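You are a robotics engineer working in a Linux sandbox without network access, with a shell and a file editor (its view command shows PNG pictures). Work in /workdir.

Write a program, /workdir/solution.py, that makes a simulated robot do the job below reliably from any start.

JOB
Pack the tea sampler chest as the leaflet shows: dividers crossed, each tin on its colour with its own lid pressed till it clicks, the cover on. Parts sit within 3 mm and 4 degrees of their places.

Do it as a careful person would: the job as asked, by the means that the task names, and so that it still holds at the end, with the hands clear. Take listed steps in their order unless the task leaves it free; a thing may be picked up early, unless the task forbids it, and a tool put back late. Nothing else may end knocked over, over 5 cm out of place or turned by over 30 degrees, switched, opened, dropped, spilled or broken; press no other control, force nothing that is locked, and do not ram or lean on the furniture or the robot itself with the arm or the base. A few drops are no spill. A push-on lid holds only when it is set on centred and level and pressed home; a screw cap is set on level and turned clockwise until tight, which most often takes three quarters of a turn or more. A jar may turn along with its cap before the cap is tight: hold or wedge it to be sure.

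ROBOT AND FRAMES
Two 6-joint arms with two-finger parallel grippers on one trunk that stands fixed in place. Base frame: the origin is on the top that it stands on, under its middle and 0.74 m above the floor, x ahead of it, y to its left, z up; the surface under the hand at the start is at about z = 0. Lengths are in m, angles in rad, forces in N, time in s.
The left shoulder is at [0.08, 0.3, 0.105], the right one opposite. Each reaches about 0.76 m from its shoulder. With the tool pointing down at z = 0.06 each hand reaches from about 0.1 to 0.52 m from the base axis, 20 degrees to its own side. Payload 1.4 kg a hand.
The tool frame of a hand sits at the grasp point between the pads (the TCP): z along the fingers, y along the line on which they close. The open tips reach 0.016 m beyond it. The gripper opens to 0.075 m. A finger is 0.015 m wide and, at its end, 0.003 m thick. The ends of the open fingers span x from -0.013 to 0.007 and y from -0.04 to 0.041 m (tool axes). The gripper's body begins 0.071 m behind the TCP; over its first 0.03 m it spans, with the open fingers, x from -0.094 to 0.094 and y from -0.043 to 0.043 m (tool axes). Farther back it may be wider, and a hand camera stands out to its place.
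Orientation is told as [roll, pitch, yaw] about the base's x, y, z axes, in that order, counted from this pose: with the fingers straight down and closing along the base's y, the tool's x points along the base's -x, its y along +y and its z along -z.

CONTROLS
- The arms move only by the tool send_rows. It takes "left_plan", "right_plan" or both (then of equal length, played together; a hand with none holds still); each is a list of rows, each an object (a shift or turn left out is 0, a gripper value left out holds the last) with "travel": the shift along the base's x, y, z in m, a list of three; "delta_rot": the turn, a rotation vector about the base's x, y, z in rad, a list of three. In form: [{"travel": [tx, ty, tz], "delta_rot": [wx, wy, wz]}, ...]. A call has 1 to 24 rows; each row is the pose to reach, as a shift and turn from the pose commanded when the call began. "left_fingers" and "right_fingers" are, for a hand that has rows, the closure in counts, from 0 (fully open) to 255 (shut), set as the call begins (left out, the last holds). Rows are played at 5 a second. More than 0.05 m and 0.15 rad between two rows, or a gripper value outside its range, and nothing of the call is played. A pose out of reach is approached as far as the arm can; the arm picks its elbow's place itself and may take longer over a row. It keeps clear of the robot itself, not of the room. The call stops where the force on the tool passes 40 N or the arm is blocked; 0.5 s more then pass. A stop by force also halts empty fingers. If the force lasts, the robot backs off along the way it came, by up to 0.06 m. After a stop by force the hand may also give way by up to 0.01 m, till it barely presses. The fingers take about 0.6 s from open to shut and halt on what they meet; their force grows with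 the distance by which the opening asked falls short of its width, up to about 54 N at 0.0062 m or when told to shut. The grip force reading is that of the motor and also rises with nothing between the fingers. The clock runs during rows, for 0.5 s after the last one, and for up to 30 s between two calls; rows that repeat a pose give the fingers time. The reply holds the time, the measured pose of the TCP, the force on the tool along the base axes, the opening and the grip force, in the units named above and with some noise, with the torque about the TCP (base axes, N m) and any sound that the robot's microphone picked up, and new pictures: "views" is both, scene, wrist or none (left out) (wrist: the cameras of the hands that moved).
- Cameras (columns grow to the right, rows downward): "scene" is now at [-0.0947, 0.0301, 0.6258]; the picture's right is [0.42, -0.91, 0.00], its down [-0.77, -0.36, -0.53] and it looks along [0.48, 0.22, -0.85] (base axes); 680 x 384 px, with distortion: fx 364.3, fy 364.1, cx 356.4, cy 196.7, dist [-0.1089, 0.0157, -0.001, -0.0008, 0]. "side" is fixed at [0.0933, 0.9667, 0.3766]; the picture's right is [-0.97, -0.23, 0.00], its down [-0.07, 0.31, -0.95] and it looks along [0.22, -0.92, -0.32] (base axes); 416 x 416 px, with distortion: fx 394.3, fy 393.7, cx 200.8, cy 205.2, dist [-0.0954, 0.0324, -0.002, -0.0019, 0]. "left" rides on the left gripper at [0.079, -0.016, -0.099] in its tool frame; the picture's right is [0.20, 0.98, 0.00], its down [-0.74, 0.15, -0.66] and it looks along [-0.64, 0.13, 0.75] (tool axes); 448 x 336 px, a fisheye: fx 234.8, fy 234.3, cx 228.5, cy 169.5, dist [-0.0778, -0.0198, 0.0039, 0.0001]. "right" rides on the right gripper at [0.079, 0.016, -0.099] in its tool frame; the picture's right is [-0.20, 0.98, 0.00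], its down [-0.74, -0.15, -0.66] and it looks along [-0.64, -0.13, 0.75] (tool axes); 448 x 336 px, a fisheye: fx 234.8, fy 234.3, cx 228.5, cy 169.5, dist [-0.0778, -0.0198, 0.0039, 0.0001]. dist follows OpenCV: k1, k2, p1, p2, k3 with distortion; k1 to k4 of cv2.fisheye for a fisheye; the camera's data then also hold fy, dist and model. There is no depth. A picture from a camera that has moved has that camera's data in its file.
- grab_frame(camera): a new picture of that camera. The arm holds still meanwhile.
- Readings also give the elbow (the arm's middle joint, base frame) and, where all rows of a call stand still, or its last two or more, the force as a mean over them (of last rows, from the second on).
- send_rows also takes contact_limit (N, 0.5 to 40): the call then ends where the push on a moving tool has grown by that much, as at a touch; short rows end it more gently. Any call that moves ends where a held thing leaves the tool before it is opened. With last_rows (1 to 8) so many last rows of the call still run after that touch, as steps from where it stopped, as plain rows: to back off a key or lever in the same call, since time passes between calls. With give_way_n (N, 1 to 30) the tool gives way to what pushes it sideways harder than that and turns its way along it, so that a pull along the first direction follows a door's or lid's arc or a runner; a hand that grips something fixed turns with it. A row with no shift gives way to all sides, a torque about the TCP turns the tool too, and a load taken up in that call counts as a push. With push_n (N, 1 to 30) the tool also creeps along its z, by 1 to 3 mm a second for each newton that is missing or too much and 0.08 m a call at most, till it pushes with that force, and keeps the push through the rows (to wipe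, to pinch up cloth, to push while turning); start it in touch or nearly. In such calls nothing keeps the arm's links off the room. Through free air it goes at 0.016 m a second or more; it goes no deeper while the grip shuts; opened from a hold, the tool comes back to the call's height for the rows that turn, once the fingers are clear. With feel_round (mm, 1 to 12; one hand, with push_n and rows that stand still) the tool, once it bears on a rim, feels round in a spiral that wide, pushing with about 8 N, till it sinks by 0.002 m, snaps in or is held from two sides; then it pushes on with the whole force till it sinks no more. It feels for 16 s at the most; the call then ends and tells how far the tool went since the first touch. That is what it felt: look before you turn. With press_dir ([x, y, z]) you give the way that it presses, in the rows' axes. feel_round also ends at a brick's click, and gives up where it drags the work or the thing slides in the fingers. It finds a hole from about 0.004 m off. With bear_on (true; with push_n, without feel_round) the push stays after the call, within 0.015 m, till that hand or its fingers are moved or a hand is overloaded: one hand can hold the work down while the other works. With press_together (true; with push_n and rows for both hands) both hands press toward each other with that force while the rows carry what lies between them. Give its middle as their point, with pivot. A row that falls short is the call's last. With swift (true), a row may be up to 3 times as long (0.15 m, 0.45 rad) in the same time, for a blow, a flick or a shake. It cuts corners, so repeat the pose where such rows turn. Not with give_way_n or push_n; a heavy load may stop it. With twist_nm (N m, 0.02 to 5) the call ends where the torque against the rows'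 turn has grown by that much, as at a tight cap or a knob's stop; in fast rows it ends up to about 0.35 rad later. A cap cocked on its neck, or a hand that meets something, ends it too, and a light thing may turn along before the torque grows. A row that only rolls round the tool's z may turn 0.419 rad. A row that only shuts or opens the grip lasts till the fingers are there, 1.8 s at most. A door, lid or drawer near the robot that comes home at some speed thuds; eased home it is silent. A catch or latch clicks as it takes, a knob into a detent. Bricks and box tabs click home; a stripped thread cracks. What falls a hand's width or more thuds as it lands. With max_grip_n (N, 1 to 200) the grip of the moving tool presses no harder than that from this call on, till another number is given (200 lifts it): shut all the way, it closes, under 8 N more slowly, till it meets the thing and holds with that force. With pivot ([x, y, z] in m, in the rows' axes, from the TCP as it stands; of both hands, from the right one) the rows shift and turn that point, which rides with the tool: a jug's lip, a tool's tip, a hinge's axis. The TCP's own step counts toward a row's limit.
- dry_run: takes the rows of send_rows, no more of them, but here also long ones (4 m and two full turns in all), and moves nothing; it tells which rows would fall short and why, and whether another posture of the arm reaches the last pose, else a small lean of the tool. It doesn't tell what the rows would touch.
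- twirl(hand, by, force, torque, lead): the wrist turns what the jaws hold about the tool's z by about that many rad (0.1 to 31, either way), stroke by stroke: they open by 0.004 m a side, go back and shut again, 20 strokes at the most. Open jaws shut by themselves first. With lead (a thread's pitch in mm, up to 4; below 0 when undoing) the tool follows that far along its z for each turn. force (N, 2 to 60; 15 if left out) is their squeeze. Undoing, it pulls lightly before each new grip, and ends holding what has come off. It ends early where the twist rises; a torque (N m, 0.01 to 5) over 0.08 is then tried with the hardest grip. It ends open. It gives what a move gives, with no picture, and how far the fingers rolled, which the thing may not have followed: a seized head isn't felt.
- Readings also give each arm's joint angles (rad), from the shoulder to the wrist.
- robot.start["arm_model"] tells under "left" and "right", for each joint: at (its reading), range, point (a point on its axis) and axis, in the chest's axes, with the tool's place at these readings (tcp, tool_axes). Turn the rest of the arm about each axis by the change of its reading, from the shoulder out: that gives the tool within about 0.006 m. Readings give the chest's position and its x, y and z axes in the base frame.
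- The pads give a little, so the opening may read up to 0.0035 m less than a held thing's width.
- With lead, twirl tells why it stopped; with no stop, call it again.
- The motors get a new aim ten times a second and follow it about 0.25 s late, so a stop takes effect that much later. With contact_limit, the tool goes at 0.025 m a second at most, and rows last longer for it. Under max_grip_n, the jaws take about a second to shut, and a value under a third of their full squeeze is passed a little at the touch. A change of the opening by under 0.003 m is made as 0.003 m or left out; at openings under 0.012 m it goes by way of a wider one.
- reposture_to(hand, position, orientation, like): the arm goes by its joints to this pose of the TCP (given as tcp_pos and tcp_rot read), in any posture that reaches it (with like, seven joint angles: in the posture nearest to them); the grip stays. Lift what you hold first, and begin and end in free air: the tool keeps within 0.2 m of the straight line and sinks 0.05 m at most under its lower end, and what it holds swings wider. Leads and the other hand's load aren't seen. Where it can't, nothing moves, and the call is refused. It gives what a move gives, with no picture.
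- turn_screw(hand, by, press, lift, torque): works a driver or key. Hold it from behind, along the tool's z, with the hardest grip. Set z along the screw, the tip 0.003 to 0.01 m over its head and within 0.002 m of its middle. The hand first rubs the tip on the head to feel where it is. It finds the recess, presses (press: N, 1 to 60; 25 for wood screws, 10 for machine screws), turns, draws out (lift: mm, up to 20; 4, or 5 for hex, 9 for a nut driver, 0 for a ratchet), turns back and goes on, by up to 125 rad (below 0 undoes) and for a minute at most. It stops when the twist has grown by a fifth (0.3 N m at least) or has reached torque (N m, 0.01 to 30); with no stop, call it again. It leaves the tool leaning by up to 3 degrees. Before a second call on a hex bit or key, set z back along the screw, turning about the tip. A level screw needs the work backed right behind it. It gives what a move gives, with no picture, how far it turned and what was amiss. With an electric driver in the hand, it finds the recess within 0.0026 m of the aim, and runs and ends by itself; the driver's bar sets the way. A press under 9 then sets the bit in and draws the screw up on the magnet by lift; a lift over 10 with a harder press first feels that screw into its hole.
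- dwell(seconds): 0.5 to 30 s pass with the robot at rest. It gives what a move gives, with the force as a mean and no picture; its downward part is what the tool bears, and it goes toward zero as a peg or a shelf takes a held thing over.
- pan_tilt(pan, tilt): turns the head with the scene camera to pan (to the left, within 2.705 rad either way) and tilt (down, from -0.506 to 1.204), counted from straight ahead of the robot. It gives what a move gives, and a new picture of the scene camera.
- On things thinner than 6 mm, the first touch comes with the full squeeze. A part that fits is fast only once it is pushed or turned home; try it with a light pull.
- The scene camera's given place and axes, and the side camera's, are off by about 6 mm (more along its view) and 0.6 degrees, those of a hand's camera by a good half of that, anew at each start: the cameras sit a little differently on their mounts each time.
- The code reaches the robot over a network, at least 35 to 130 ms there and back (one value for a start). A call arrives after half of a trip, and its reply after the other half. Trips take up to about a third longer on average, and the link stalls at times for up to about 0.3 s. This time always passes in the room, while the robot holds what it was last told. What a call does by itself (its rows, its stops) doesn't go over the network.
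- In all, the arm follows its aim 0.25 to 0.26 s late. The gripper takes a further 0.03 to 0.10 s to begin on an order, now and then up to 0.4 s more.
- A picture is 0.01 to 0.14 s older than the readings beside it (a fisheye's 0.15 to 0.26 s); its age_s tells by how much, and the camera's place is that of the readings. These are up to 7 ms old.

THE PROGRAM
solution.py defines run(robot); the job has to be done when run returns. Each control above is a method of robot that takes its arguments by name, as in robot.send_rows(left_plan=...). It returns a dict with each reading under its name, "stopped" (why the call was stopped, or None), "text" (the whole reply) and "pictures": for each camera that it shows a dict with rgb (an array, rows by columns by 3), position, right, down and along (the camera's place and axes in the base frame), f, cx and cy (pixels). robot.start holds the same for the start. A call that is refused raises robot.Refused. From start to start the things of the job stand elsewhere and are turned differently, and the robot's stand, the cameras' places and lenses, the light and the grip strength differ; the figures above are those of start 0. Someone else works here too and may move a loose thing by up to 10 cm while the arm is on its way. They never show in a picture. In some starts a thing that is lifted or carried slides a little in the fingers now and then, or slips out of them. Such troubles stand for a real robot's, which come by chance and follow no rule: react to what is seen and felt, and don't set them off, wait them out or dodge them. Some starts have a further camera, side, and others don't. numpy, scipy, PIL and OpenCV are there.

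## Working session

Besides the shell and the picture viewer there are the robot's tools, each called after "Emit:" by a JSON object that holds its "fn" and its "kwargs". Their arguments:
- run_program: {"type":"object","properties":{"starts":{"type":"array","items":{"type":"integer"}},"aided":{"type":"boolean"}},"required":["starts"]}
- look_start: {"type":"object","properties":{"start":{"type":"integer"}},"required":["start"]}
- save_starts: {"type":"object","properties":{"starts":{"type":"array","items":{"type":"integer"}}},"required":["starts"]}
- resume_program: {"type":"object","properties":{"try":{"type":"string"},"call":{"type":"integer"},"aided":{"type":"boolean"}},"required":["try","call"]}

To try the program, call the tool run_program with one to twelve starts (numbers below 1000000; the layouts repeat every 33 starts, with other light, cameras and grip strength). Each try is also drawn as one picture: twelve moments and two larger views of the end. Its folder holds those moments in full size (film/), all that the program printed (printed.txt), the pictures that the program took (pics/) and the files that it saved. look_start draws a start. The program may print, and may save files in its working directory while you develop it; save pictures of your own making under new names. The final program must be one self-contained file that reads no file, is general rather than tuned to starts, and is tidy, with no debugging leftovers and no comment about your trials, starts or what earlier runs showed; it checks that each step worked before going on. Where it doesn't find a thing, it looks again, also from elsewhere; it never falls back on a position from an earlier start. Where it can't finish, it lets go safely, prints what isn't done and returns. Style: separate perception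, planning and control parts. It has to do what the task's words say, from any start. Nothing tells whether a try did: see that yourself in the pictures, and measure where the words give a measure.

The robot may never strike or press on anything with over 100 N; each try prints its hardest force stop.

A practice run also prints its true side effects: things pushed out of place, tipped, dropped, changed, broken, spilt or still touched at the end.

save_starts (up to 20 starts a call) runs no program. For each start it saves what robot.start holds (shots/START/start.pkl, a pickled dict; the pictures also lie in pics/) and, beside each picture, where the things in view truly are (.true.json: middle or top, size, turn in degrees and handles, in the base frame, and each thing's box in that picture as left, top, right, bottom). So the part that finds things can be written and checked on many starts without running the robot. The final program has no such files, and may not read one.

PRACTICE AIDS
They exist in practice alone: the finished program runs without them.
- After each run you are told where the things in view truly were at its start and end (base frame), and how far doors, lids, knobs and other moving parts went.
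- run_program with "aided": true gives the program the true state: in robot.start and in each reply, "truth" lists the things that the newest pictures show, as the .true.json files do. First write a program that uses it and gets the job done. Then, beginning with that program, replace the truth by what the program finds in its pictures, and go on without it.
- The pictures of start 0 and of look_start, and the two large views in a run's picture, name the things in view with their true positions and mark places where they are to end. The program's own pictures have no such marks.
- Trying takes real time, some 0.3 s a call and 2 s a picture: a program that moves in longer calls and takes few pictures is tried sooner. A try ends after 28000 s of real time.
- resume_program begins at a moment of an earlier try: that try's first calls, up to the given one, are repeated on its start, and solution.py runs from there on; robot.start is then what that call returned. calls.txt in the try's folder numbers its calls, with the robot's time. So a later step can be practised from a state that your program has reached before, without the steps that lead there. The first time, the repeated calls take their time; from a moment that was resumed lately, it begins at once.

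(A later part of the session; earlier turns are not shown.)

```bash
cd /workdir; cat src/e_planning.py
```

```text
# ======================================================================================
# Planning: seats, holds and routes
# ======================================================================================

TRAVEL_HEIGHT = 0.085


class Setback(Exception):
    """A step did not work out."""


def stance(position, heading, tilt, roll=0.0):
    """The tool's pose with its pads at a position and its fingers leaning toward a heading."""
    return upright(*position, heading) @ turn(0, roll) @ turn(1, -tilt) @ TOOL_DOWN @ inverse(PAD)


def packing_order(things):
    """The leaflet's steps: each thing with its seat."""
    chest = things["chest"]
    steps = [("dark divider", shift(z=FLOOR), chest), ("pale divider", upright(0, 0, FLOOR, np.pi / 2), chest)]
    steps += [(colour + " tin", shift(*np.array(SPOTS[colour]) * MM, FLOOR), chest) for colour in COLOURS]
    steps += [(colour + " lid", shift(z=LID_SEAT), things[colour + " tin"]) for colour in COLOURS]
    steps += [("cover", shift(z=LEDGE), chest)]
    return [(things[name], Body("seat", (), pose, parent)) for name, pose, parent in steps]


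def open_width(thing):
    """The opening with which the fingers come down round a thing."""
    packed = thing.parent is not None and thing.kind is not DIVIDER
    return release_width(thing) if packed else min(thing.kind.grip_width + 22 * MM, OPEN_WIDTH)


def release_width(thing):
    return thing.kind.grip_width + 11 * MM


def carrying(thing, target, height):
    """The tool's pose that holds the thing in its hand at a height over a target."""
    return raised(target.world() @ inverse(thing.pose), height)


def offset(thing, target):
    """How far a thing is from a target, along the base's axes."""
    return difference(thing.world(), target.world())


def straight(start, goal, step=0.02):
    """Poses along a straight line, without the start."""
    change = difference(goal, start)
    count = int(max(norm(change[:3]) / step, norm(change[3:]) / 0.1)) + 1
    return [displaced(start, change * (index + 1) / count) for index in range(count)]


@dataclass(order=True)
class Station:
    """The tool's pose in which a thing is taken or left, and how far it can rise from there."""
    cost: float = np.inf
    rise: float = 0.0
    turn: float = 0.0


@dataclass
class Plan:
    """Which arm takes a thing, and how: the hold is the tool's pose in the thing's frame."""
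    cost: float = np.inf
    side: str = None
    hold: np.ndarray = None
    rise: float = 0.0


class Planner:
    """Chooses holds and routes that an arm reaches with room to spare while the other one rests."""

    TILTS = np.array([-20, -10, -5, 0, 5, 10, 20, 30, 40, 45, 50, 55]) * DEG
    # Where along a divider the pads may hold it, and what that costs.
    SLIDES = {-0.028: 0, -0.037: 0.8, -0.045: 1, -0.018: 2, -0.056: 4, 0.028: 1.5, 0.037: 2.5, 0.045: 3, 0.018: 3}
    # Between which distances from its base an arm may swing from one place to another.
    RINGS = ((0, 1), (0.22, 0.46), (0.27, 0.36), (0.16, 0.19))
    # The hand takes on its new orientation during that swing, before it, or after it.
    TURNS = ((0, 1), (1, 1), (0, 0))
    LEAST_ROOM, LEAST_GAP, GOOD_GAP, GOOD_COST = 0.06, 1 * MM, 12 * MM, 9.0
    # How far the hand keeps from the robot's own body as a rule, and where there is no other way.
    MARGINS = (10 * MM, 2 * MM)

    def __init__(self, world):
        self.world, self.failures, self.margin = world, [], self.MARGINS[0]

    def surroundings(self, side):
        """The rest of the robot, with the other arm at rest: bodies and their poses."""
        limb, = (limb for other, limb in self.world.limbs.items() if other != side)
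        frames = limb.kinematics.frames(REST[limb.side])
        return [*((body, body.pose) for body in (self.world.mast, limb.foot, self.world.limbs[side].foot)),
                *zip(limb.links[:4], frames), *((body, frames[-1]) for body in [limb.tool] + limb.fingers)]

    def avoid(self, side, pose):
        """Makes poses like this one, in which something went wrong, cost more; that arm's other poses there too."""
        self.failures.append((side, pose))

    def reluctance(self, side, pose):
        changes = [difference(pose, failed) for other, failed in self.failures if other == side]
        return sum(1.2 + 4 * max(0, 1 - norm(change[3:]) / 0.6) for change in changes if norm(change[:3]) < 0.04)

    def room(self, side, pose):
        limb = self.world.limbs[side]
        angles = limb.kinematics.solve(pose)
        return limb.kinematics.room(None if angles is None else angles - limb.offsets())

    def gaps(self, side, pose, width, without=None, load=None):
        """For each obstacle, the room to spare round the hand at a pose and round its load."""
        limb = self.world.limbs[side]
        frames = limb.kinematics.frames(limb.kinematics.solve(pose))
        fine = [carry(pose @ shift(0, sign * width / 2), finger.points) for finger, sign in zip(limb.fingers, (1, -1))]
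        if load is not None:
            fine.append(carry(pose @ load.pose, load.points))
        groups = [np.vstack(fine), carry(pose, limb.tool.points),
                  np.vstack([carry(frames[index], limb.links[index].points) for index in (2, 3)])]
        points, group = np.vstack(groups), np.repeat(np.arange(3), [len(members) for members in groups])
        margin = np.array([0, 8, 15])[group] * MM
        gaps = [(thing.gap(points) - margin).min() for thing in self.world.known()
                if not thing.rides_on(without) and not thing.rides_on(load)]
        gaps += [body.gap(points, place).min() - self.margin for body, place in self.surroundings(side)]
        gaps += [limb.links[index].gap(points[group < 2], frames[index]).min() - 2 * MM for index in (0, 1)]
        return np.array(gaps + [(points[:, 2] - margin)[group > 0].min()])

    def tightness(self, gaps):
        return ((np.maximum(self.GOOD_GAP - gaps, 0) / (7 * MM)) ** 2).sum()

    def station(self, side, thing, pose, hold, width):
        """The best of the turns in which a thing looks the same at a pose, for this hold;
        less room is enough once the thing is in the hand."""
        least_room, least_gap = (0.03, -3 * MM) if self.world.held(side) else (self.LEAST_ROOM, self.LEAST_GAP)
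        full_rise, options = max(TRAVEL_HEIGHT - thing.lowest(pose), thing.kind.entry + 0.02), []
        for angle in np.arange(0, 2 * np.pi - 0.01, thing.kind.period or 15 * DEG):
            low = pose @ turn(2, angle) @ hold
            slant = abs(low[2, 1])
            room = self.room(side, low) if lean_of(low) > 120 * DEG and slant < 0.55 else -1
            for shortfall in (0, 0.015, 0.03) if room > least_room else ():
                least = min(room, self.room(side, raised(low, full_rise - shortfall)))
                if least > least_room:
                    roll, spin = self.world.limbs[side].kinematics.solve(low)[4:]
                    cost = (max(0, 0.3 - least) / 0.2) ** 2 + shortfall / 0.015 + (spin / 2) ** 2 + (roll / 0.7) ** 2
                    cost += (slant / 0.3) ** 2 + self.reluctance(side, low)
                    options.append(Station(cost, full_rise - shortfall, angle))
                    break
        best = Station()
        for option in sorted(options):
            if option.cost < best.cost:
                low = pose @ turn(2, option.turn) @ hold
                gaps = np.minimum(self.gaps(side, low, width, thing), self.gaps(side, raised(low, option.rise), width, thing))
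                if gaps.min() > least_gap:
                    option.cost += self.tightness(gaps)
                    best = min(best, option)
        return best

    def holds(self, thing, pose):
        """The ways to hold a thing that rests in a pose, each with what it costs in itself, the cheapest first."""
        if on_its_side(pose):
            return [(0.0, stance((0, 0, 27 * MM), 0, tilt * DEG)) for tilt in range(-145, 146, 10)]
        headings = np.arange(0, np.pi - 0.01, 15 * DEG) if thing.kind is COVER else (0,)
        slides, holds = self.SLIDES if thing.kind is DIVIDER else {0: 0}, []
        for tilt, heading, slide in itertools.product(self.TILTS, headings, slides):
            # A leaning fingertip's corner must stay over the lugs of the block.
            height = thing.kind.height - thing.kind.grip_depth + (thing.kind is DIVIDER) * 6 * MM * abs(np.sin(tilt))
            holds.append((slides[slide] + (tilt / (15 * DEG) - 1) ** 2, stance((slide, 0, height), heading, tilt)))
        return sorted(holds, key=lambda pair: pair[0])

    def direct(self, thing, start, goal):
        """The best way for one arm to bring a thing from one pose to another."""
        best = Plan()
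        for (cost, hold), side in itertools.product(self.holds(thing, start), SIDES):
            if cost < best.cost:
                taking = self.station(side, thing, start, hold, open_width(thing))
                if cost + taking.cost < best.cost:
                    total = cost + taking.cost + 0.3 * self.world.limbs[side].rests()
                    total += self.station(side, thing, goal, hold, release_width(thing)).cost
                    if total < best.cost:
                        best = Plan(total, side, turn(2, taking.turn) @ hold, taking.rise)
        return best

    def free_spots(self, thing):
        """Seats on the table between the arms where a thing can wait, the roomiest first."""
        grid = np.array(list(itertools.product(np.arange(0.14, 0.43, 0.02), np.arange(-0.24, 0.25, 0.02), [0.01])))
        others = [other for other in self.world.known() if not other.rides_on(thing)] + [self.world.mast]
        reach = norm(thing.points[:, :2]).max()
        ring = np.array([[np.cos(angle), np.sin(angle), 0] for angle in np.arange(0, 2 * np.pi, 20 * DEG)])
        points = (grid[:, None] + np.vstack([ring * reach, ring * reach / 2])).reshape(-1, 3)
        spare = np.min([other.gap(points) for other in others], axis=0).reshape(len(grid), -1).min(1)
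        merit = np.where(spare > 0.015, np.minimum(spare, 0.04) - 0.1 * norm(grid[:, :2] - [0.27, 0]), -np.inf)
        while np.isfinite(merit.max()):
            x, y, _ = grid[merit.argmax()]
            merit[norm(grid[:, :2] - [x, y]) < 0.05] = -np.inf
            yield Body("spot", (), upright(x, y, 0, yaw_of(thing.world())))

    def reachable(self, side, thing, seats):
        """The first seat at which an arm can leave the thing that it holds."""
        for seat in seats:
            if np.isfinite(self.station(side, thing, seat.world(), inverse(thing.pose), release_width(thing)).cost):
                return seat
        raise Setback("there is no place to leave it")

    def legs(self, thing, seat):
        """The ways on for a thing, each as the seat of the next leg and that of the one after it.
        A thing may wait for the other arm on the table; a fallen tin is first stood up there,
        and before that laid down another way if need be."""
        spots = [] if thing.kind is DIVIDER else list(itertools.islice(self.free_spots(thing), 4))
        if not on_its_side(thing.world()):
            return [(seat, None)] + [(spot, seat) for spot in spots]
        return [(spot, None) for spot in spots] + [(Body("spot", (), spot.pose @ turn(2, yaw) @ LYING), spot)
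                                                   for spot in spots for yaw in np.arange(4) * np.pi / 2]

    def transfer(self, thing, seat):
        """How to take a thing that is bound for a seat, and where to bring it first."""
        best, target, cost = Plan(), None, np.inf
        for margin in self.MARGINS:
            self.margin = margin
            for first, second in self.legs(thing, seat):
                if second is None or cost > self.GOOD_COST:
                    plan = self.direct(thing, thing.world(), first.world())
                    total = plan.cost
                    if second is not None and total < cost:
                        total += 3 + self.direct(thing, first.world(), second.world()).cost
                    if total < cost:
                        best, target, cost = plan, first, total
            if target is not None:
                break
        return best, target

    def pressing(self, lid):
        """Which arm presses a lid, and how: with shut fingertips, best right under the wrist."""
        best, top = Plan(), carry(lid.world(), [0, 0, LID_HEIGHT + 3.5 * MM])
        for side, tilt in itertools.product(SIDES, np.arange(10, 51, 5) * DEG):
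            x, y, _ = top - self.world.limbs[side].kinematics.base
            pose = stance(top, np.arctan2(y, x), tilt)
            cost = (tilt / (10 * DEG) - 1) ** 2 + 0.5 * self.world.limbs[side].rests() + self.reluctance(side, pose)
            if min(self.room(side, raised(pose, height)) for height in (-0.02, 0, 0.025)) > 0.12:
                gaps = self.gaps(side, pose, 0.0, lid.parent)
                if gaps.min() > self.LEAST_GAP and cost + 2 * self.tightness(gaps) < best.cost:
                    best = Plan(cost + 2 * self.tightness(gaps), side, inverse(lid.world()) @ pose, 0.025)
        return best

    def vantages(self, thing):
        """Arms and tool poses for looking from several sides at the place where a thing was last seen."""
        place = thing.world()[:3, 3] * [1, 1, 0]
        for spin, side in itertools.product((0, 60 * DEG, -60 * DEG), SIDES):
            x, y, _ = place - self.world.limbs[side].kinematics.base
            pose = shift(*place) @ turn(2, np.arctan2(y, x) + spin) @ stance((-0.04, 0, 0.13), 0, 15 * DEG)
            if self.room(side, pose) > 0.1 and self.gaps(side, pose, OPEN_WIDTH).min() > self.GOOD_GAP:
                yield side, pose

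    def swings(self, side, goal):
        """Chains of poses from where the tool is to a goal, round the arm's base and over all things."""
        limb = self.world.limbs[side]
        load, base = self.world.held(side), limb.kinematics.base

        def coordinates(pose):
            frame = pose @ PAD @ TOOL_DOWN
            x, y, z = frame[:3, 3] - base
            heading, roll, pitch = Rotation.from_matrix(frame[:3, :3]).as_euler("ZXY")
            return np.array([np.hypot(x, y), np.arctan2(y, x), z, wrap(heading - np.arctan2(y, x)), -pitch, roll])

        def pose_at(radius, swing, z, heading, tilt, roll):
            return stance(base + [radius * np.cos(swing), radius * np.sin(swing), z], swing + heading, tilt, roll)

        ends = [coordinates(limb.tool.world()), coordinates(goal)]
        level = TRAVEL_HEIGHT + (load.kind.height - load.kind.grip_depth if load else 0.005)
        for turns, (near, far), extra in itertools.product(self.TURNS, self.RINGS, (0, 0.025, 0.05, -0.015)):
            vias = [np.r_[np.clip(end[0], near, far), end[1], max(end[2], level + extra), ends[which][3:]]
                    for end, which in zip(ends, turns)]
            corners, poses = [ends[0], *vias, ends[1]], []
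            for a, b in zip(corners, corners[1:]):
                change = (b - a) * [1, max(a[0], b[0]), 1, 1, 1, 1]
                count = int(max(norm(change[:3]) / 0.03, (norm(change[3:]) + abs(b - a)[1]) / 0.11) + 0.9)
                poses += [pose_at(*(a + (b - a) * (index + 1) / count)) for index in range(count)]
            yield poses + [goal]

    def arcs(self, side, goal):
        """Chains of poses to a goal in which all joints move evenly, but for the shoulder, which lifts the arm."""
        limb = self.world.limbs[side]
        start, end = limb.angles(), limb.kinematics.solve(goal)
        for lift in (0.2, 0.4) if end is not None else ():
            shares = np.linspace(0, 1, int(norm(end - start) / 0.1) + 6)[1:, None]
            angles = start + (end - start) * shares - lift * np.sin(np.pi * shares) * np.eye(6)[1]
            yield [limb.kinematics.forward(step) for step in angles]

    def route(self, side, goal, width):
        """The first chain of poses to a goal that leaves enough room, else the roomiest."""
        start, load = self.world.limbs[side].tool.world(), self.world.held(side)
        if min(self.room(side, end) for end in (start, goal)) < -0.5:
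            return None
        needed = min(self.GOOD_GAP, *(self.gaps(side, end, width, load=load).min() - MM for end in (start, goal)))
        lowest = min((end @ PAD)[2, 3] for end in (start, goal)) - 5 * MM
        best, best_gap = None, min(0, needed)
        for poses in itertools.chain(self.swings(side, goal), self.arcs(side, goal)):
            if all(self.room(side, pose) > 0.02 and (pose @ PAD)[2, 3] > lowest for pose in poses):
                gap = min(self.gaps(side, pose, width, load=load).min() for pose in poses)
                if gap >= needed:
                    return poses
                if gap > best_gap:
                    best, best_gap = poses, gap
        return best
```

```bash
cd /workdir; cat src/g_task.py
```

```text
# ======================================================================================
# Control: the job
# ======================================================================================

HEAD_AT_WORK = (0.1, 0.98)
# Places to look from: an arm, its angles, and the head's pan and tilt.
LOOKOUTS = [("right", REST["right"], HEAD_AT_WORK),
            ("right", (0.6, -0.3, 0.25, -0.45, 0, 0), (-0.45, 1.1)),
            ("left", (-0.3, -0.5, 0.5, -0.3, 0, 1.7), (0.6, 1.1)),
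            ("right", (0.0, -0.5, 0.5, -0.3, 0, -1.7), (-0.8, 1.1)),
            ("right", (0.8, -0.4, 0.4, -0.3, 0, 1.3), (0.0, 1.2)),
            ("left", (-0.8, -0.4, 0.4, -0.3, 0, -1.3), (0.3, 0.8))]
NUDGES = np.array([(0, 0), (0, 0), (1.5, 0), (-1.5, 0), (0, 1), (0, -1)]) * MM
FINE, FAIR, TRIES = 2.0 * MM, 2.6 * MM, 10


class Packer:
    """Does the leaflet's steps one by one, and checks each of them in the pictures."""

    def __init__(self, robot):
        self.robot, self.world = robot, World(robot.start)
        self.planner = Planner(self.world)
        self.arms = {side: Arm(robot, self.world, side) for side in SIDES}
        self.steps = packing_order(self.world.things)
        self.origins, self.aim = {}, None
        self.tolerance = {thing: FINE if thing.kind is TIN else FAIR for thing, _ in self.steps}
        self.head = None

    # ---- Looking ----

    def see(self, reply, cameras):
        """Takes in a reply's pictures; returns the view of the last one."""
        for camera in cameras:
            view = self.world.observe(camera, reply["pictures"][camera])
            self.world.search(view, self.world.missing())
        return view

    def look(self, arm, scene=False):
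        return self.see(arm.wait(views="both" if scene else "wrist"), ["scene"] * scene + [arm.side])

    def aim_head(self, direction):
        reply = self.robot.pan_tilt(pan=direction[0], tilt=direction[1])
        self.head = direction
        self.world.follow(reply)
        self.see(reply, ["scene"])

    def survey(self, wanted):
        """Looks from one place after another until the wanted things are found."""
        places = [(side, self.arms[side].kinematics.forward(angles), direction) for side, angles, direction in LOOKOUTS]
        places[1:1] = [(*vantage, HEAD_AT_WORK) for thing in self.world.missing() if thing.fallen and thing in wanted
                       for vantage in self.planner.vantages(thing)]
        for side, pose, direction in places:
            with contextlib.suppress(Setback):
                self.travel(self.use(side), pose, None if self.world.held(side) else OPEN_WIDTH)
            self.aim_head(direction)
            if self.world.misses(wanted):
                self.look(self.arms[side])
            say('  survey', [thing.name for thing in self.world.missing()])  # DEV
            if not self.world.misses(wanted):
                break
        if self.head != HEAD_AT_WORK:
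            self.aim_head(HEAD_AT_WORK)

    # ---- Moving ----

    def travel(self, arm, goal, width=None):
        route = self.planner.route(arm.side, goal, max(arm.limb.width, width or 0))
        if route is None or not arm.reaches(route):
            raise Setback(f"the {arm.side} arm has no free way")
        arm.follow(route, **({} if width is None else arm.fingers(width)))

    def rest(self, arm):
        if not arm.limb.rests():
            self.travel(arm, arm.kinematics.forward(REST[arm.side]))

    def use(self, side):
        """The arm on one side, once the other one is out of its way."""
        for other in SIDES.keys() - {side}:
            self.rest(self.arms[other])
        return self.arms[side]

    def rise(self, arm):
        """Lifts the hand straight up, clear of the things; a second move makes up for what the first one lacks."""
        load = self.world.held(arm.side)
        for _ in range(2):
            lowest = carry(arm.pose(), PAD[:3, 3])[2] if load is None else load.lowest()
            heights = [height for height in np.arange(TRAVEL_HEIGHT - lowest, 0.005, -0.015)
                       if self.planner.room(arm.side, raised(arm.pose(), height)) > 0.02]
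            if heights:
                arm.line(raised(arm.pose(), heights[0]), 0.012, free=heights[0] > 0.02)

    # ---- Taking and putting ----

    def take(self, arm, thing, plan):
        """Picks a thing up; returns False if it is no longer where the plan expected it."""
        goal = thing.world() @ plan.hold
        self.aim = arm.side, goal
        self.travel(arm, raised(goal, plan.rise), open_width(thing))
        for scene, height, step in ((True, thing.kind.grip_depth + 0.012, 0.02), (False, MM, 0.008)):
            self.look(arm, scene)
            before, goal = goal, thing.world() @ plan.hold
            if (thing.lost or norm(difference(goal, before)[:3]) > 0.015 or self.planner.room(arm.side, goal) < 0.02
                    or self.planner.gaps(arm.side, goal, arm.limb.width, thing).min() < -MM):
                self.rise(arm)
                return False
            descent = straight(arm.pose(), raised(goal, height), step)
            if scene and not arm.reaches(descent + [raised(goal, -2 * MM)]):
                raise Setback(f"the {arm.side} arm cannot get down to it")
            arm.follow(descent, free=scene)
        if self.look(arm).refutes(thing) or norm(difference(thing.world() @ plan.hold, arm.pose())[:3]) > 8 * MM:
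            raise Setback("the fingers did not get round it")
        arm.home(thing.world() @ plan.hold, PAD[:3, 3], 1.4 * MM)
        say('  grip miss', difference(thing.world() @ plan.hold, arm.pose()) / [MM, MM, MM, DEG, DEG, DEG])  # DEV
        arm.wait(4, **arm.fingers(0))
        if not arm.grips(thing):
            arm.wait(3, **arm.fingers(open_width(thing)))
            raise Setback("the fingers did not close on it")
        self.origins[thing] = Body("origin", (), thing.pose, thing.parent)
        self.world.grasp(thing, arm.side, plan.hold)
        arm.line(raised(arm.pose(), plan.rise), 0.012, free=False)
        self.check_load(arm, thing, pivot=3)
        return True

    def check_load(self, arm, thing, scene=False, pivot=0):
        """Sees how the thing lies in the fingers, between which it may have turned by some degrees."""
        self.world.allow_pivot(thing, pivot)
        view = self.look(arm, scene or thing.kind is COVER)
        if not view.confirms(thing):
            self.world.refit(view, thing, loose(6, 6, 6, 4, 8, 4))
        if arm.limb.width < 0.3 * thing.kind.grip_width:
            raise Setback("it is not in the hand")

    def put(self, arm, thing, seat):
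        """Brings the held thing to a seat and lets it go there."""
        target, arm.heard = self.bring(arm, thing, seat), ""
        if seat.parent is not None and not any(self.insert(arm, thing, target, nudge) for nudge in NUDGES):
            raise Setback("it does not go in")
        if seat.parent is None or thing.kind is TIN:
            self.set_down(arm, thing, target, 0.7 * MM if seat.parent else 4 * MM)
        say('  down', offset(thing, target) / [MM, MM, MM, DEG, DEG, DEG])  # DEV
        arm.wait()
        self.world.release(thing, target)
        if thing.kind is LID and thing.parent is not None and "snap" in arm.heard:
            self.world.click(thing)
        arm.wait(3, **arm.fingers(release_width(thing)))
        arm.line(raised(arm.pose(), thing.kind.grip_depth + 0.025), 0.01, free=False)
        self.look(arm, scene=thing.kind is COVER)
        say('  left', offset(thing, target) / [MM, MM, MM, DEG, DEG, DEG], thing.lost)  # DEV

    def bring(self, arm, thing, seat):
        """Carries the held thing over a seat, and follows the seat if that has been moved."""
        base = [other for other in self.world.things.values() if other.parent is None and seat.rides_on(other)]
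        for _ in range(4):
            if self.world.misses(base):
                self.survey(base)
            station = self.planner.station(arm.side, thing, seat.world(), inverse(thing.pose), release_width(thing))
            if np.isinf(station.cost) or self.world.misses(base):
                break
            target = Body("target", (), turn(2, station.turn), seat)
            self.aim = arm.side, carrying(thing, target, 0)
            self.travel(self.use(arm.side), carrying(thing, target, station.rise))
            self.check_load(arm, thing, scene=True, pivot=3)
            if norm(offset(thing, target)[:2]) < 0.025 and not self.world.misses(base):
                if arm.reaches(straight(arm.pose(), carrying(thing, target, 0))):
                    return target
                self.planner.avoid(*self.aim)
        raise Setback("it cannot be brought to its seat")

    def insert(self, arm, thing, target, nudge):
        """Aims the held thing just over its seat and lowers it; returns False if it snags."""
        kind, aim = thing.kind, Body("aim", (), shift(*nudge), target)
        arm.line(carrying(thing, aim, kind.entry + 9 * MM))
        self.check_load(arm, thing)
        for attempt in range(4):
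            arm.home(carrying(thing, aim, kind.entry + 3 * MM), thing.pose[:3, 3], kind.play)
            before = offset(thing, aim)
            self.check_load(arm, thing)
            say('  aim', before[:3] / MM, offset(thing, aim) / [MM, MM, MM, DEG, DEG, DEG])  # DEV
            if norm(offset(thing, aim)[:2]) < kind.play * (1.4 + 0.3 * attempt):
                break
        for height in (kind.entry - 8 * MM, 4 * MM if kind is TIN else -3 * MM):
            arm.line(raised(arm.pose(), height - offset(thing, aim)[2]), 4 * MM, free=False)
            say('  lower', round(height / MM), offset(thing, aim) / [MM, MM, MM, DEG, DEG, DEG])  # DEV
            if offset(thing, aim)[2] > max(height, -MM) + 4 * MM:
                arm.line(raised(arm.pose(), kind.entry + 9 * MM - offset(thing, aim)[2]), 8 * MM, free=False)
                self.check_load(arm, thing, scene=True, pivot=6)
                return False
        return True

    def set_down(self, arm, thing, target, tolerance):
        """Lowers the held thing on to a flat seat, anew until a picture shows it on the spot."""
        if offset(thing, target)[2] > 0.01:
            arm.line(carrying(thing, target, 8 * MM))
            self.check_load(arm, thing)
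            arm.line(carrying(thing, target, 0), 3 * MM, free=False)
        for attempt in range(4):
            arm.home(carrying(thing, target, 0), thing.pose[:3, 3], tolerance, free=False)
            before = offset(thing, target)
            self.check_load(arm, thing)
            say('  set', before[:3] / MM, offset(thing, target) / [MM, MM, MM, DEG, DEG, DEG])  # DEV
            if norm(offset(thing, target)[:2]) < tolerance * (1.3 + 0.2 * attempt):
                break

    def press(self, lid):
        """Presses a lid that lies on its tin, harder and harder, until it clicks."""
        plan, tips = self.planner.pressing(lid), np.array([1.5, 0, 15.5]) * MM
        if plan.side is None:
            raise Setback(f"no arm can press the {lid.name}")
        arm, self.aim = self.use(plan.side), (plan.side, lid.world() @ plan.hold)
        self.travel(arm, raised(lid.world() @ plan.hold, plan.rise), 0.0)
        if self.look(arm).refutes(lid):
            raise Setback(f"the {lid.name} is not to be seen on its tin")
        arm.heard = ""
        arm.home(raised(lid.world() @ plan.hold, 4 * MM), tips, 1.0 * MM)
        # No dry runs while it presses: their replies carry no sounds.
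        most = next((force for force in (40, 32, 24) if arm.allows([arm.bearing(tips, 1.2 * force)])), 0)
        try:
            arm.line(raised(lid.world() @ plan.hold, -2 * MM), 2.1 * MM, free=False)
            for asked in range(8, most + 1, 4):
                if arm.push(tips, asked) > 33 or "snap" in arm.heard:
                    break
                say('  push', asked, LOG['calls'][-1][2][arm.side + '_ft_force'], carry(inverse(lid.world()) @ arm.pose(), tips) / MM)  # DEV
            arm.push(tips, 0.0)
        finally:
            if "snap" in arm.heard:
                self.world.click(lid)
        arm.line(raised(arm.pose(), plan.rise), 0.01, free=False)
        self.world.unsettle(lid, loose(0.7, 0.7))
        self.look(arm)
        say('  pressed', lid.clicked, offset(lid.parent, dict(self.steps)[lid.parent])[:3] / MM, lid.pose[:3, 3] / MM)  # DEV
        if not lid.clicked:
            raise Setback("it did not click")

    # ---- The job ----

    def seated(self, thing, seat):
        return thing.parent is seat.parent and not thing.lost and norm(offset(thing, seat)[:3]) < self.tolerance[thing]

    def undone(self):
        """The steps that are left; a lid that lies on its tin is pressed before all else."""
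        steps = [(thing, seat) for thing, seat in self.steps
                 if not self.seated(thing, seat) or (thing.kind is LID and not thing.clicked)]
        return sorted(steps, key=lambda step: not self.seated(*step))

    def do_step(self, thing, seat):
        self.aim = None
        needed = [other for other in self.world.things.values() if thing.rides_on(other) or seat.rides_on(other)]
        if self.world.misses(needed):
            self.survey(needed)
            if thing.lost and thing.parent is not None:
                self.world.lose(thing)
            if self.world.misses(needed):
                thing.fallen = True
                raise Setback("it is not to be found")
        elif self.seated(thing, seat):
            self.press(thing)
        else:
            plan, target = self.planner.transfer(thing, seat)
            if plan.side is None:
                raise Setback("no arm can move it")
            say(thing.name, plan.side, round(180 - lean_of(plan.hold) / DEG), round(plan.cost, 1), target.name, carry(plan.hold, PAD[:3, 3]) / MM, round(lean_of(thing.world()) / DEG), round(lean_of(target.world()) / DEG))  # DEV
            arm = self.use(plan.side)
            if self.take(arm, thing, plan):
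                self.put(arm, thing, target)

    def dropped(self, thing):
        """A thing has left the hand: it is sought in its seat if it was right over that, else on the table."""
        for seat in (dict(self.steps)[thing], self.origins[thing]):
            if seat.parent is not None and norm(offset(thing, seat)[:2]) < 0.008:
                self.world.release(thing, Body("target", (), None, seat))
                thing.lost = True
                return
        self.world.lose(thing)

    def free_hand(self, arm):
        """Lifts a hand clear and sets what it holds aside, or back where it came from."""
        thing = self.world.held(arm.side)
        if thing is not None and arm.limb.width < 0.3 * thing.kind.grip_width:
            self.dropped(thing)
        self.rise(arm)
        thing = self.world.held(arm.side)
        if thing is not None:
            spots = [] if thing.kind is DIVIDER else list(self.planner.free_spots(thing))
            self.put(arm, thing, self.planner.reachable(arm.side, thing, spots + [self.origins[thing]]))

    def let_go(self, arm):
        """The last resort: lowers what a hand holds on to whatever lies under it, and opens."""
        thing, lowest = self.world.held(arm.side), arm.pose()
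        while (thing.lowest(lowest @ thing.pose) > MM and self.planner.room(arm.side, lowest) > 0.03
               and self.planner.gaps(arm.side, lowest, arm.limb.width, load=thing).min() > 0):
            lowest = raised(lowest, -MM)
        with contextlib.suppress(Setback):
            arm.line(lowest, 0.008, free=False)
        self.world.lose(thing)
        with contextlib.suppress(Setback):
            arm.wait(3, **arm.fingers(release_width(thing)))
            self.rise(arm)

    def note(self, subject, setback):
        """Reports a setback, and keeps later plans from the pose that it came in."""
        print(f"{subject}: {setback}.")
        say('SETBACK', subject, setback)  # DEV
        if self.aim is not None:
            self.planner.avoid(*self.aim)
        self.aim = None

    def recover(self):
        for arm in self.arms.values():
            for _ in range(3):
                try:
                    self.free_hand(arm)
                    break
                except Setback as setback:
                    self.note(f"Freeing the {arm.side} hand", setback)
            if self.world.held(arm.side):
                self.let_go(arm)

    def run(self):
        self.see(self.robot.start, ["scene"])
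        self.survey(self.world.things.values())
        tries = dict.fromkeys(self.world.things.values(), 0)
        while self.undone():
            thing, seat = self.undone()[0]
            tries[thing] += 1
            if tries[thing] > TRIES:
                break
            try:
                self.do_step(thing, seat)
            except Setback as setback:
                self.note(f"The {thing.name}", setback)
                self.recover()
            if self.seated(thing, seat) or tries[thing] > 3:
                self.tolerance[thing] = FAIR
        for arm in self.arms.values():
            with contextlib.suppress(Setback):
                self.rest(arm)
        for thing, _ in self.undone():
            print(f"Not done: the {thing.name}.")


def run(robot):
    Packer(robot).run()
```

```bash
cd /workdir; cat src/f_control.py src/d_world.py
```

```text
# ======================================================================================
# Control: moving the arms
# ======================================================================================

class Arm:
    """Moves one arm to true poses, allowing for the friction and the play in its joints."""

    LAG = np.array([5, 11, 8, 7, 6.5, 6]) * 1e-3
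    STILL = np.array([1.3, 1, 1, 1, 4, 4]) * 1e-3
    LEARNING = np.array([0.15, 0.4, 0.4, 0.4, 0.25, 0.25])
    STIFFNESS = np.array([70.0, 70.0, 70.0, 8.0, 8.0, 8.0])

    def __init__(self, robot, world, side):
        self.robot, self.world, self.side, self.limb = robot, world, side, world.limbs[side]
        self.kinematics, self.sag, self.heard = self.limb.kinematics, np.zeros(6), ""

    def pose(self):
        return self.limb.tool.world()

    def relaxed(self):
        """The last command, but with the joints that bear no weight in the middle of their play."""
        return np.where(Limb.PLAY > 0, self.limb.read + self.limb.slack + self.sag, self.limb.command)

    def rows(self, commands):
        origin, rows, last = self.kinematics.forward(self.limb.command), [], np.zeros(3)
        for command in commands:
            travel, twist = np.split(difference(self.kinematics.forward(command), origin), 2)
            last = min((twist, twist - 2 * np.pi * unit(twist)), key=lambda option: norm(option - last))
            rows.append({"travel": travel.tolist(), "delta_rot": last.tolist()})
        return {self.side + "_plan": rows}

    def send(self, commands, **options):
        """Plays joint commands as rows, with more rows in between where a step is too long for one."""
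        steps = []
        for start, end in zip([self.limb.command, *commands], commands):
            change = difference(self.kinematics.forward(end), self.kinematics.forward(start))
            count = int(max(norm(change[:3]) / 0.045, norm(change[3:]) / 0.135)) + 1
            steps += [*np.linspace(start, end, count + 1)[1:]]
        for first in range(0, len(steps), 24):
            part = steps[first:first + 24]
            try:
                reply = self.robot.send_rows(**self.rows(part), **options)
            except self.robot.Refused as refusal:
                raise Setback(f"a move was refused: {refusal}") from refusal
            self.limb.command, self.heard = part[-1], self.heard + str(reply.get("heard", ""))
            self.world.follow(reply)
            if reply["stopped"]:
                self.limb.command = self.limb.read
                raise Setback(reply["stopped"])
        return reply

    def commands(self, poses):
        """Joint commands that lead the tool through poses, and the way that each joint moves last."""
        angles, way, commands = self.limb.angles(), np.zeros(6), [self.relaxed()]
        for pose in poses:
            target = self.kinematics.solve(pose)
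            if target is None:
                raise Setback(f"a pose is out of the {self.side} arm's reach")
            moves = np.abs(target - angles) > self.STILL
            way, angles = np.where(moves, np.sign(target - angles), way), np.where(moves, target, angles)
            ahead = target - self.limb.offsets() + self.sag + way * (self.LAG + Limb.PLAY)
            commands.append(np.where(moves, ahead, commands[-1]))
        return commands[1:], way

    def allows(self, commands):
        """Whether the robot would carry out these commands in full."""
        reply = self.robot.dry_run(**self.rows(commands[::-1 - len(commands) // 24][::-1]))
        say('      dry', reply['text'][:150]) if self.side + " hand would fall short" in reply else None  # DEV
        return self.side + " hand would fall short" not in reply

    def reaches(self, poses):
        return self.allows(self.commands(poses)[0])

    def follow(self, poses, free=True, **options):
        """Moves through poses; in free air it learns how far the joints sag."""
        commands, way = self.commands(poses)
        reply = self.send(commands + commands[-1:] * (1 + (len(commands) > 4)), **options)
        if free:
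            surprise = self.limb.command - self.limb.read - way * self.LAG - self.sag
            if np.abs(surprise).max() < 0.04:
                self.sag += self.LEARNING * np.abs(way) * np.clip(surprise, -0.01, 0.01)
            else:
                say('      resync', surprise / MM)  # DEV
                self.limb.command = self.limb.command - surprise
            if np.abs(surprise).max() > 0.07:
                raise Setback(f"the {self.side} arm fell short")
        return reply

    def line(self, goal, step=0.02, **options):
        return self.follow(straight(self.pose(), goal, step), **options)

    def eased(self, goal, point):
        """The goal, turned about a point of the tool so that the last two joints may stay as they are."""
        angles, target = self.limb.angles(), self.kinematics.solve(goal)
        if target is None:
            return goal
        target[4:] = np.where(np.abs(target - angles) < 0.008, angles, target)[4:]
        pose = self.kinematics.forward(target)
        return shift(*(carry(goal, point) - carry(pose, point))) @ pose

    def home(self, goal, point, tolerance, free=True):
        """Comes down on a goal again and again, until a point of the tool is close enough to it."""
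        for attempt in range(12):
            miss = carry(goal, point) - carry(self.pose(), point)
            say('    home', attempt, miss / MM)  # DEV
            if norm(miss * [1, 1, 0.3]) < tolerance * (1 + 0.1 * attempt):
                return
            low = self.eased(goal, point)
            above = raised(low, 4 * MM)
            self.follow(straight(self.pose(), above) + straight(above, low, 2.1 * MM), free)

    def wait(self, rows=1, **options):
        return self.send([self.relaxed()] * rows, **options)

    def fingers(self, width):
        """The option that sets the opening."""
        return {self.side + "_fingers": int(round(255 * (1 - width / OPEN_WIDTH)))}

    def grips(self, thing):
        return abs(self.limb.width + MM - thing.kind.grip_width) < min(2.5 * MM, thing.kind.grip_width / 2)

    def bearing(self, point, force):
        """The command that bends each joint's spring so far that a point of the tool bears straight down."""
        lever, load = self.pose()[:3, :3] @ point, np.array([0, 0, -force])
        torques = self.kinematics.jacobian(self.limb.angles()).T @ np.r_[load, np.cross(lever, load)]
        return self.limb.read + self.sag + torques / self.STIFFNESS

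    def push(self, point, force):
        """Bears down with a point of the tool; returns the force that is read."""
        target = self.bearing(point, force)
        count = int(np.abs(target - self.limb.command).max() / 0.04) + 2
        return self.send([*np.linspace(self.limb.command, target, count)[1:], target])[self.side + "_ft_force"][2]


# ======================================================================================
# Perception: the state of the robot and the things
# ======================================================================================

class Limb:
    """One arm as a chain of nodes. Its foot's place and each joint's zero are unknown, and the pictures
    correct them; joints that bear no weight have some play, which trails the way that they last moved."""

    ZERO_SPREAD = np.array([10, 10, 10, 35, 35, 35]) * 1e-3
    PLAY = np.array([2.9, 0, 0, 0, 1.5, 1.5]) * 1e-3
    # In the middle of the arm's range, these errors leave the fingertips where they are read.
    MIDDLE = (0, 0.44, -0.27, -0.17, 0, 0)

    def __init__(self, side, belief):
        self.side, self.belief = side, belief
        self.kinematics, self.nominal = Kinematics(side), Kinematics(side)
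        self.foot, self.zeros, self.links = self.kinematics.root, [], []
        belief.reset(self.foot, loose(2, 2, 2))
        for offset, axis, solids, spread in zip(Kinematics.LINKS, Kinematics.AXES, link_solids(), self.ZERO_SPREAD):
            self.zeros.append(Body("zero", (), offset, self.links[-1] if self.links else self.foot))
            self.links.append(Body("link", solids, None, self.zeros[-1]))
            belief.reset(self.zeros[-1], spread * np.eye(6)[3 + axis])
        belief.tie([self.foot], self.zeros, -self.nominal.jacobian(self.MIDDLE)[:3])
        mount = camera_mount(side)
        self.tool = Body("palm", palm_solids(mount), Kinematics.FLANGE, self.links[-1])
        self.fingers = [Body("finger", finger_solids(sign), None, self.tool) for sign in (1, -1)]
        seat = Body("seat", (), shift(*mount[:3, 3]), self.tool)
        self.camera = Body("camera", (), rigid(mount[:3, :3]), seat)
        belief.reset(seat, loose(3, 3, 3, 0.35, 0.35, 0.35))
        self.read, self.command, self.slack, self.width = None, None, np.zeros(6), OPEN_WIDTH

    def follow(self, reading):
        """Takes over a reading; the farther the arm has moved, the less certain its zeros are."""
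        pose = rigid(Rotation.from_euler("xyz", reading[self.side + "_tcp_rot"]).as_matrix(),
                     reading[self.side + "_tcp_pos"]) @ TOOL_DOWN
        joints, sign = reading[self.side + "_joint angles"], SIDES[self.side]
        angles = np.array([-sign * joints[0], joints[1], joints[3] - np.pi / 2, joints[4] - np.pi / 2,
                           sign * (joints[5] - np.pi / 2), sign * joints[6]])
        solved = self.nominal.solve(pose)
        if solved is not None and np.abs(solved - angles).max() < 0.01:
            angles = solved
        if self.read is None:
            self.read = self.command = angles
        slack = np.clip(self.slack - (angles - self.read), -self.PLAY, self.PLAY)
        doubts = 0.25 * np.abs(slack - self.slack) + min(0.004, 0.012 * norm(angles - self.read))
        self.read, self.slack, self.width = angles, slack, reading[self.side + "_width"]
        for zero, link, axis, angle, doubt in zip(self.zeros, self.links, Kinematics.AXES, angles + slack, doubts):
            link.pose = turn(axis, angle)
            self.belief.blur(zero, np.full(6, doubt))
        for finger, sign in zip(self.fingers, (1, -1)):
            finger.pose = shift(0, sign * self.width / 2)

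    def offsets(self):
        return np.array([rotvec(zero.pose)[axis] for zero, axis in zip(self.zeros, Kinematics.AXES)])

    def angles(self):
        """The best estimate of the true joint angles."""
        return self.read + self.slack + self.offsets()

    def rests(self):
        return np.abs(self.angles() - REST[self.side]).max() < 0.1

    def bodies(self):
        return self.links[:4] + [self.tool] + self.fingers


@dataclass
class View:
    """A picture, the camera that took it, and how well each thing fitted."""
    picture: Picture
    camera: Body
    fits: dict = field(default_factory=dict)

    def confirms(self, thing):
        return self.fits.get(thing, Fit()).accepted

    def doubts(self, thing):
        fit = self.fits.get(thing, Fit())
        return fit.expected >= 20 and not fit.accepted

    def refutes(self, thing):
        fit = self.fits.get(thing, Fit())
        return fit.expected >= 50 and fit.share < (0.35 if thing.parent is None else 0.2)


class World:
    """All that is believed about the robot and the things, and how pictures correct it."""

    def __init__(self, reading):
        self.belief = Belief()
        self.limbs = {side: Limb(side, self.belief) for side in SIDES}
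        self.mast = Body("mast", mast_solids())
        self.head_camera = Body("head camera", (), None, Body("head"))
        self.belief.reset(self.head_camera, loose(6, 6, 10, 0.6, 0.6, 0.6))
        self.things = make_things()
        self.follow(reading)

    def follow(self, reading):
        for limb in self.limbs.values():
            limb.follow(reading)

    def known(self):
        return [thing for thing in self.things.values() if thing.known]

    def missing(self):
        return [thing for thing in self.things.values() if thing.parent is None and (thing.lost or not thing.known)]

    def misses(self, things):
        return any(thing.lost or not thing.known for thing in things)

    def bodies(self):
        return self.known() + [self.mast] + [body for limb in self.limbs.values() for body in limb.bodies()]

    def held(self, side):
        return next((thing for thing in self.things.values() if thing.parent is self.limbs[side].tool), None)

    def load(self, thing):
        """The thing and all that rides on it."""
        return [other for other in self.things.values() if other.rides_on(thing)]

    def put(self, thing, parent, pose, spread):
        """Gives a thing a new parent and pose, with the uncertainty that its kind allows."""
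        thing.parent, thing.pose, thing.known, thing.lost = parent, pose, True, False
        self.belief.reset(thing, spread * [1, 1, 1, 1, 1, thing.kind.period > 0])

    def grasp(self, thing, side, hold):
        """The fingers have closed on a thing, and have centred it between them."""
        tool = self.limbs[side].tool
        pose = inverse(tool.world()) @ thing.world()
        self.put(thing, tool, shift(y=-(pose @ hold)[1, 3]) @ pose, loose(1, 1, 0.7, 1, 1, 1))

    def allow_pivot(self, thing, degrees):
        """Allows that a held thing has turned between the pads."""
        self.belief.blur(thing, loose(pitch=degrees), inverse(thing.pose) @ PAD)

    def release(self, thing, target):
        """A thing is let go at a target, on which it comes to rest level."""
        support = target.parent.parent
        if thing.kind is DIVIDER:
            pose, spread = np.eye(4), loose(2, 0.4, 0, 1, 0, 0.4) * (support.kind is BLOCK)
        elif thing.kind is LID and support is not None:
            pose, spread = shift(z=LID_PROUD), loose(0, 0, 0.6, 0.5, 0.5)
            self.unsettle(support, loose(0.7, 0.7))
        else:
            resting = shift(*difference(thing.world(), target.world())[:2]) @ target.world()
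            pose, spread = inverse(target.world()) @ resting, on_top(loose(1, 1, 0, 0, 0, 1), resting)
        self.put(thing, support, target.parent.pose @ target.pose @ pose, spread)

    def click(self, lid):
        """A lid has clicked home, and hides the steel of its tin."""
        label, neck, _ = lid.parent.solids
        lid.clicked, label.ends, neck.material = True, lid.solids[0].material, lid.solids[0].material
        self.put(lid, lid.parent, shift(z=LID_SEAT), loose(0, 0, 0.4, 0.3, 0.3))

    def lose(self, thing):
        """A thing has left its support or the hand, and has to be found again."""
        thing.attach(None)
        thing.known, thing.fallen = False, True
        self.belief.reset(thing)

    def observe(self, name, shot):
        """Fits all that is known to a picture, the most telling things first."""
        view = View(Picture(shot), self.limbs[name].camera if name in SIDES else self.head_camera)
        bodies, eye = self.bodies(), view.picture.pose[:3, 3]
        if name not in SIDES:
            self.head_camera.parent.pose = view.picture.pose
            self.belief.blur(self.head_camera, loose(0.5, 0.5, 0.5, 0.05, 0.05, 0.05))
        elif self.held(name) is None and self.limbs[name].width > 0.02:
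            fit_edges(view.picture, view.camera, bodies, self.limbs[name].fingers, self.belief)
        things = [thing for thing in self.known() if thing in self.belief.poses() and self._telling(thing, name)]
        things.sort(key=lambda thing: norm(thing.world()[:3, 3] - eye) / thing.size)
        for thing in things:
            self.unsettle(thing, loose(0.3, 0.3, 0.1, 0.1, 0.1, 0.15))
            view.fits[thing] = fit_edges(view.picture, view.camera, bodies, [thing], self.belief, thing.kind.plain)
        for thing in things:
            if view.doubts(thing):
                self.refit(view, thing, loose(3, 3, 2, 2, 2, 2))
            thing.lost = view.refutes(thing) or (thing.lost and not view.confirms(thing))
        return view

    def _telling(self, thing, camera):
        """Whether a camera's pictures are fit to place a thing: a lid speaks for its standing tin, the head's
        camera is too far from small held things, and a hand's camera too near to the leaflet."""
        held = any(thing.rides_on(limb.tool) for limb in self.limbs.values())
        if not held and any(other.kind is LID and other.parent is thing for other in self.known()):
            return False
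        if camera in SIDES:
            return thing.kind is not LEAFLET
        return thing.kind is COVER or not held

    def unsettle(self, thing, spread):
        """Allows that a thing has shifted by so much; a lid on a tin shifts with the tin."""
        on_tin = isinstance(thing.parent, Thing) and thing.parent.kind is TIN
        self.belief.blur(thing.parent if on_tin else thing, spread)

    def refit(self, view, thing, spread):
        """Fits a thing again that may have shifted by so much."""
        before = self.belief.covariance
        self.unsettle(thing, spread)
        view.fits[thing] = fit_edges(view.picture, view.camera, self.bodies(), [thing], self.belief)
        if not view.confirms(thing):
            self.belief.covariance = before
        return view.confirms(thing)

    def search(self, view, things):
        """Looks all over a picture for things that stand on the table."""
        table = TableMap(view.picture, view.camera) if things else None
        for thing in things:
            parts = self.load(thing)
            others = [body for body in self.bodies() if body not in parts]
            pose = self._identify(view, table, thing, parts, others)
            if pose is not None:
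                self.put(thing, None, pose, on_top(loose(10, 10, 0, 0, 0, 4), pose))
                for part in parts:
                    part.lost = False
                    if not part.known:
                        self.put(part, part.parent, part.pose, loose(2, 0.4, 0, 1, 0, 0.4))
                view.fits[thing] = fit_edges(view.picture, view.camera, self.bodies(), parts, self.belief, 0.4)

    def _identify(self, view, table, thing, parts, others):
        """The candidate pose whose edges fit best, if any fits."""
        before, best, least = thing.pose, None, 0.0
        for score, pose in table.candidates(thing, parts, others)[:3]:
            for quarter in (0, 1) if thing.kind is COVER else (0,):
                thing.pose, trial = pose @ turn(2, quarter * np.pi / 2), Belief()
                scale = max(1.0, thing.size / 0.12)
                spread = on_top(loose(5 * scale, 5 * scale, 0, 0, 0, 6), pose)
                trial.reset(thing, spread * [1, 1, 1, 1, 1, thing.kind.period > 0])
                fit = fit_edges(view.picture, view.camera, others + parts, parts, trial, 0.45)
                middle = carry(thing.pose, [thing.middle])
                free = all(other.gap(middle)[0] > 0.015 for other in others if other in self.things.values())
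                merit = (score + 0.5) * fit.share * min(1.0, fit.found / 50)
                if on_its_side(pose) and not self._orient(view, thing, others + parts):
                    merit = 0.0
                self.note = getattr(self, 'note', []) + [(thing.name, score, fit, merit, thing.pose, free)]  # DEV
                if fit.accepted and free and merit > max(least, 0.55):
                    best, least = thing.pose, merit
        thing.pose = before
        return best

    def _orient(self, view, tin, bodies):
        """A lying tin's label looks the same either way round. This turns the tin's mouth to the camera
        if the picture is dark there, else away from it; it returns False if the picture cannot tell."""
        camera, (label, _, mouth) = view.camera.world(), tin.solids
        reverse = shift(z=label.low + label.high) @ turn(0, np.pi)
        facing = unit(carry(inverse(tin.pose), camera[:3, 3]) - tin.middle)[2]
        tin.pose = tin.pose @ reverse if facing < 0 else tin.pose
        points = carry(inverse(camera) @ tin.pose, np.vstack([mouth.wire * [0.3, 0.3, 1], mouth.wire * [0.7, 0.7, 1]]))
        pixels = view.picture.project(points)
        clear = view.picture.shows(pixels) & (cast_rays(bodies, camera, unit(points))[0] > norm(points) - 5 * MM)
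        dark = np.mean(view.picture.tones(view.picture.sample(pixels[None]))[..., 2] < -0.7)
        tin.pose = tin.pose @ reverse if dark < 0.5 else tin.pose
        return abs(facing) > 0.25 and clear.mean() > 0.8 and abs(dark - 0.5) > 0.25
```

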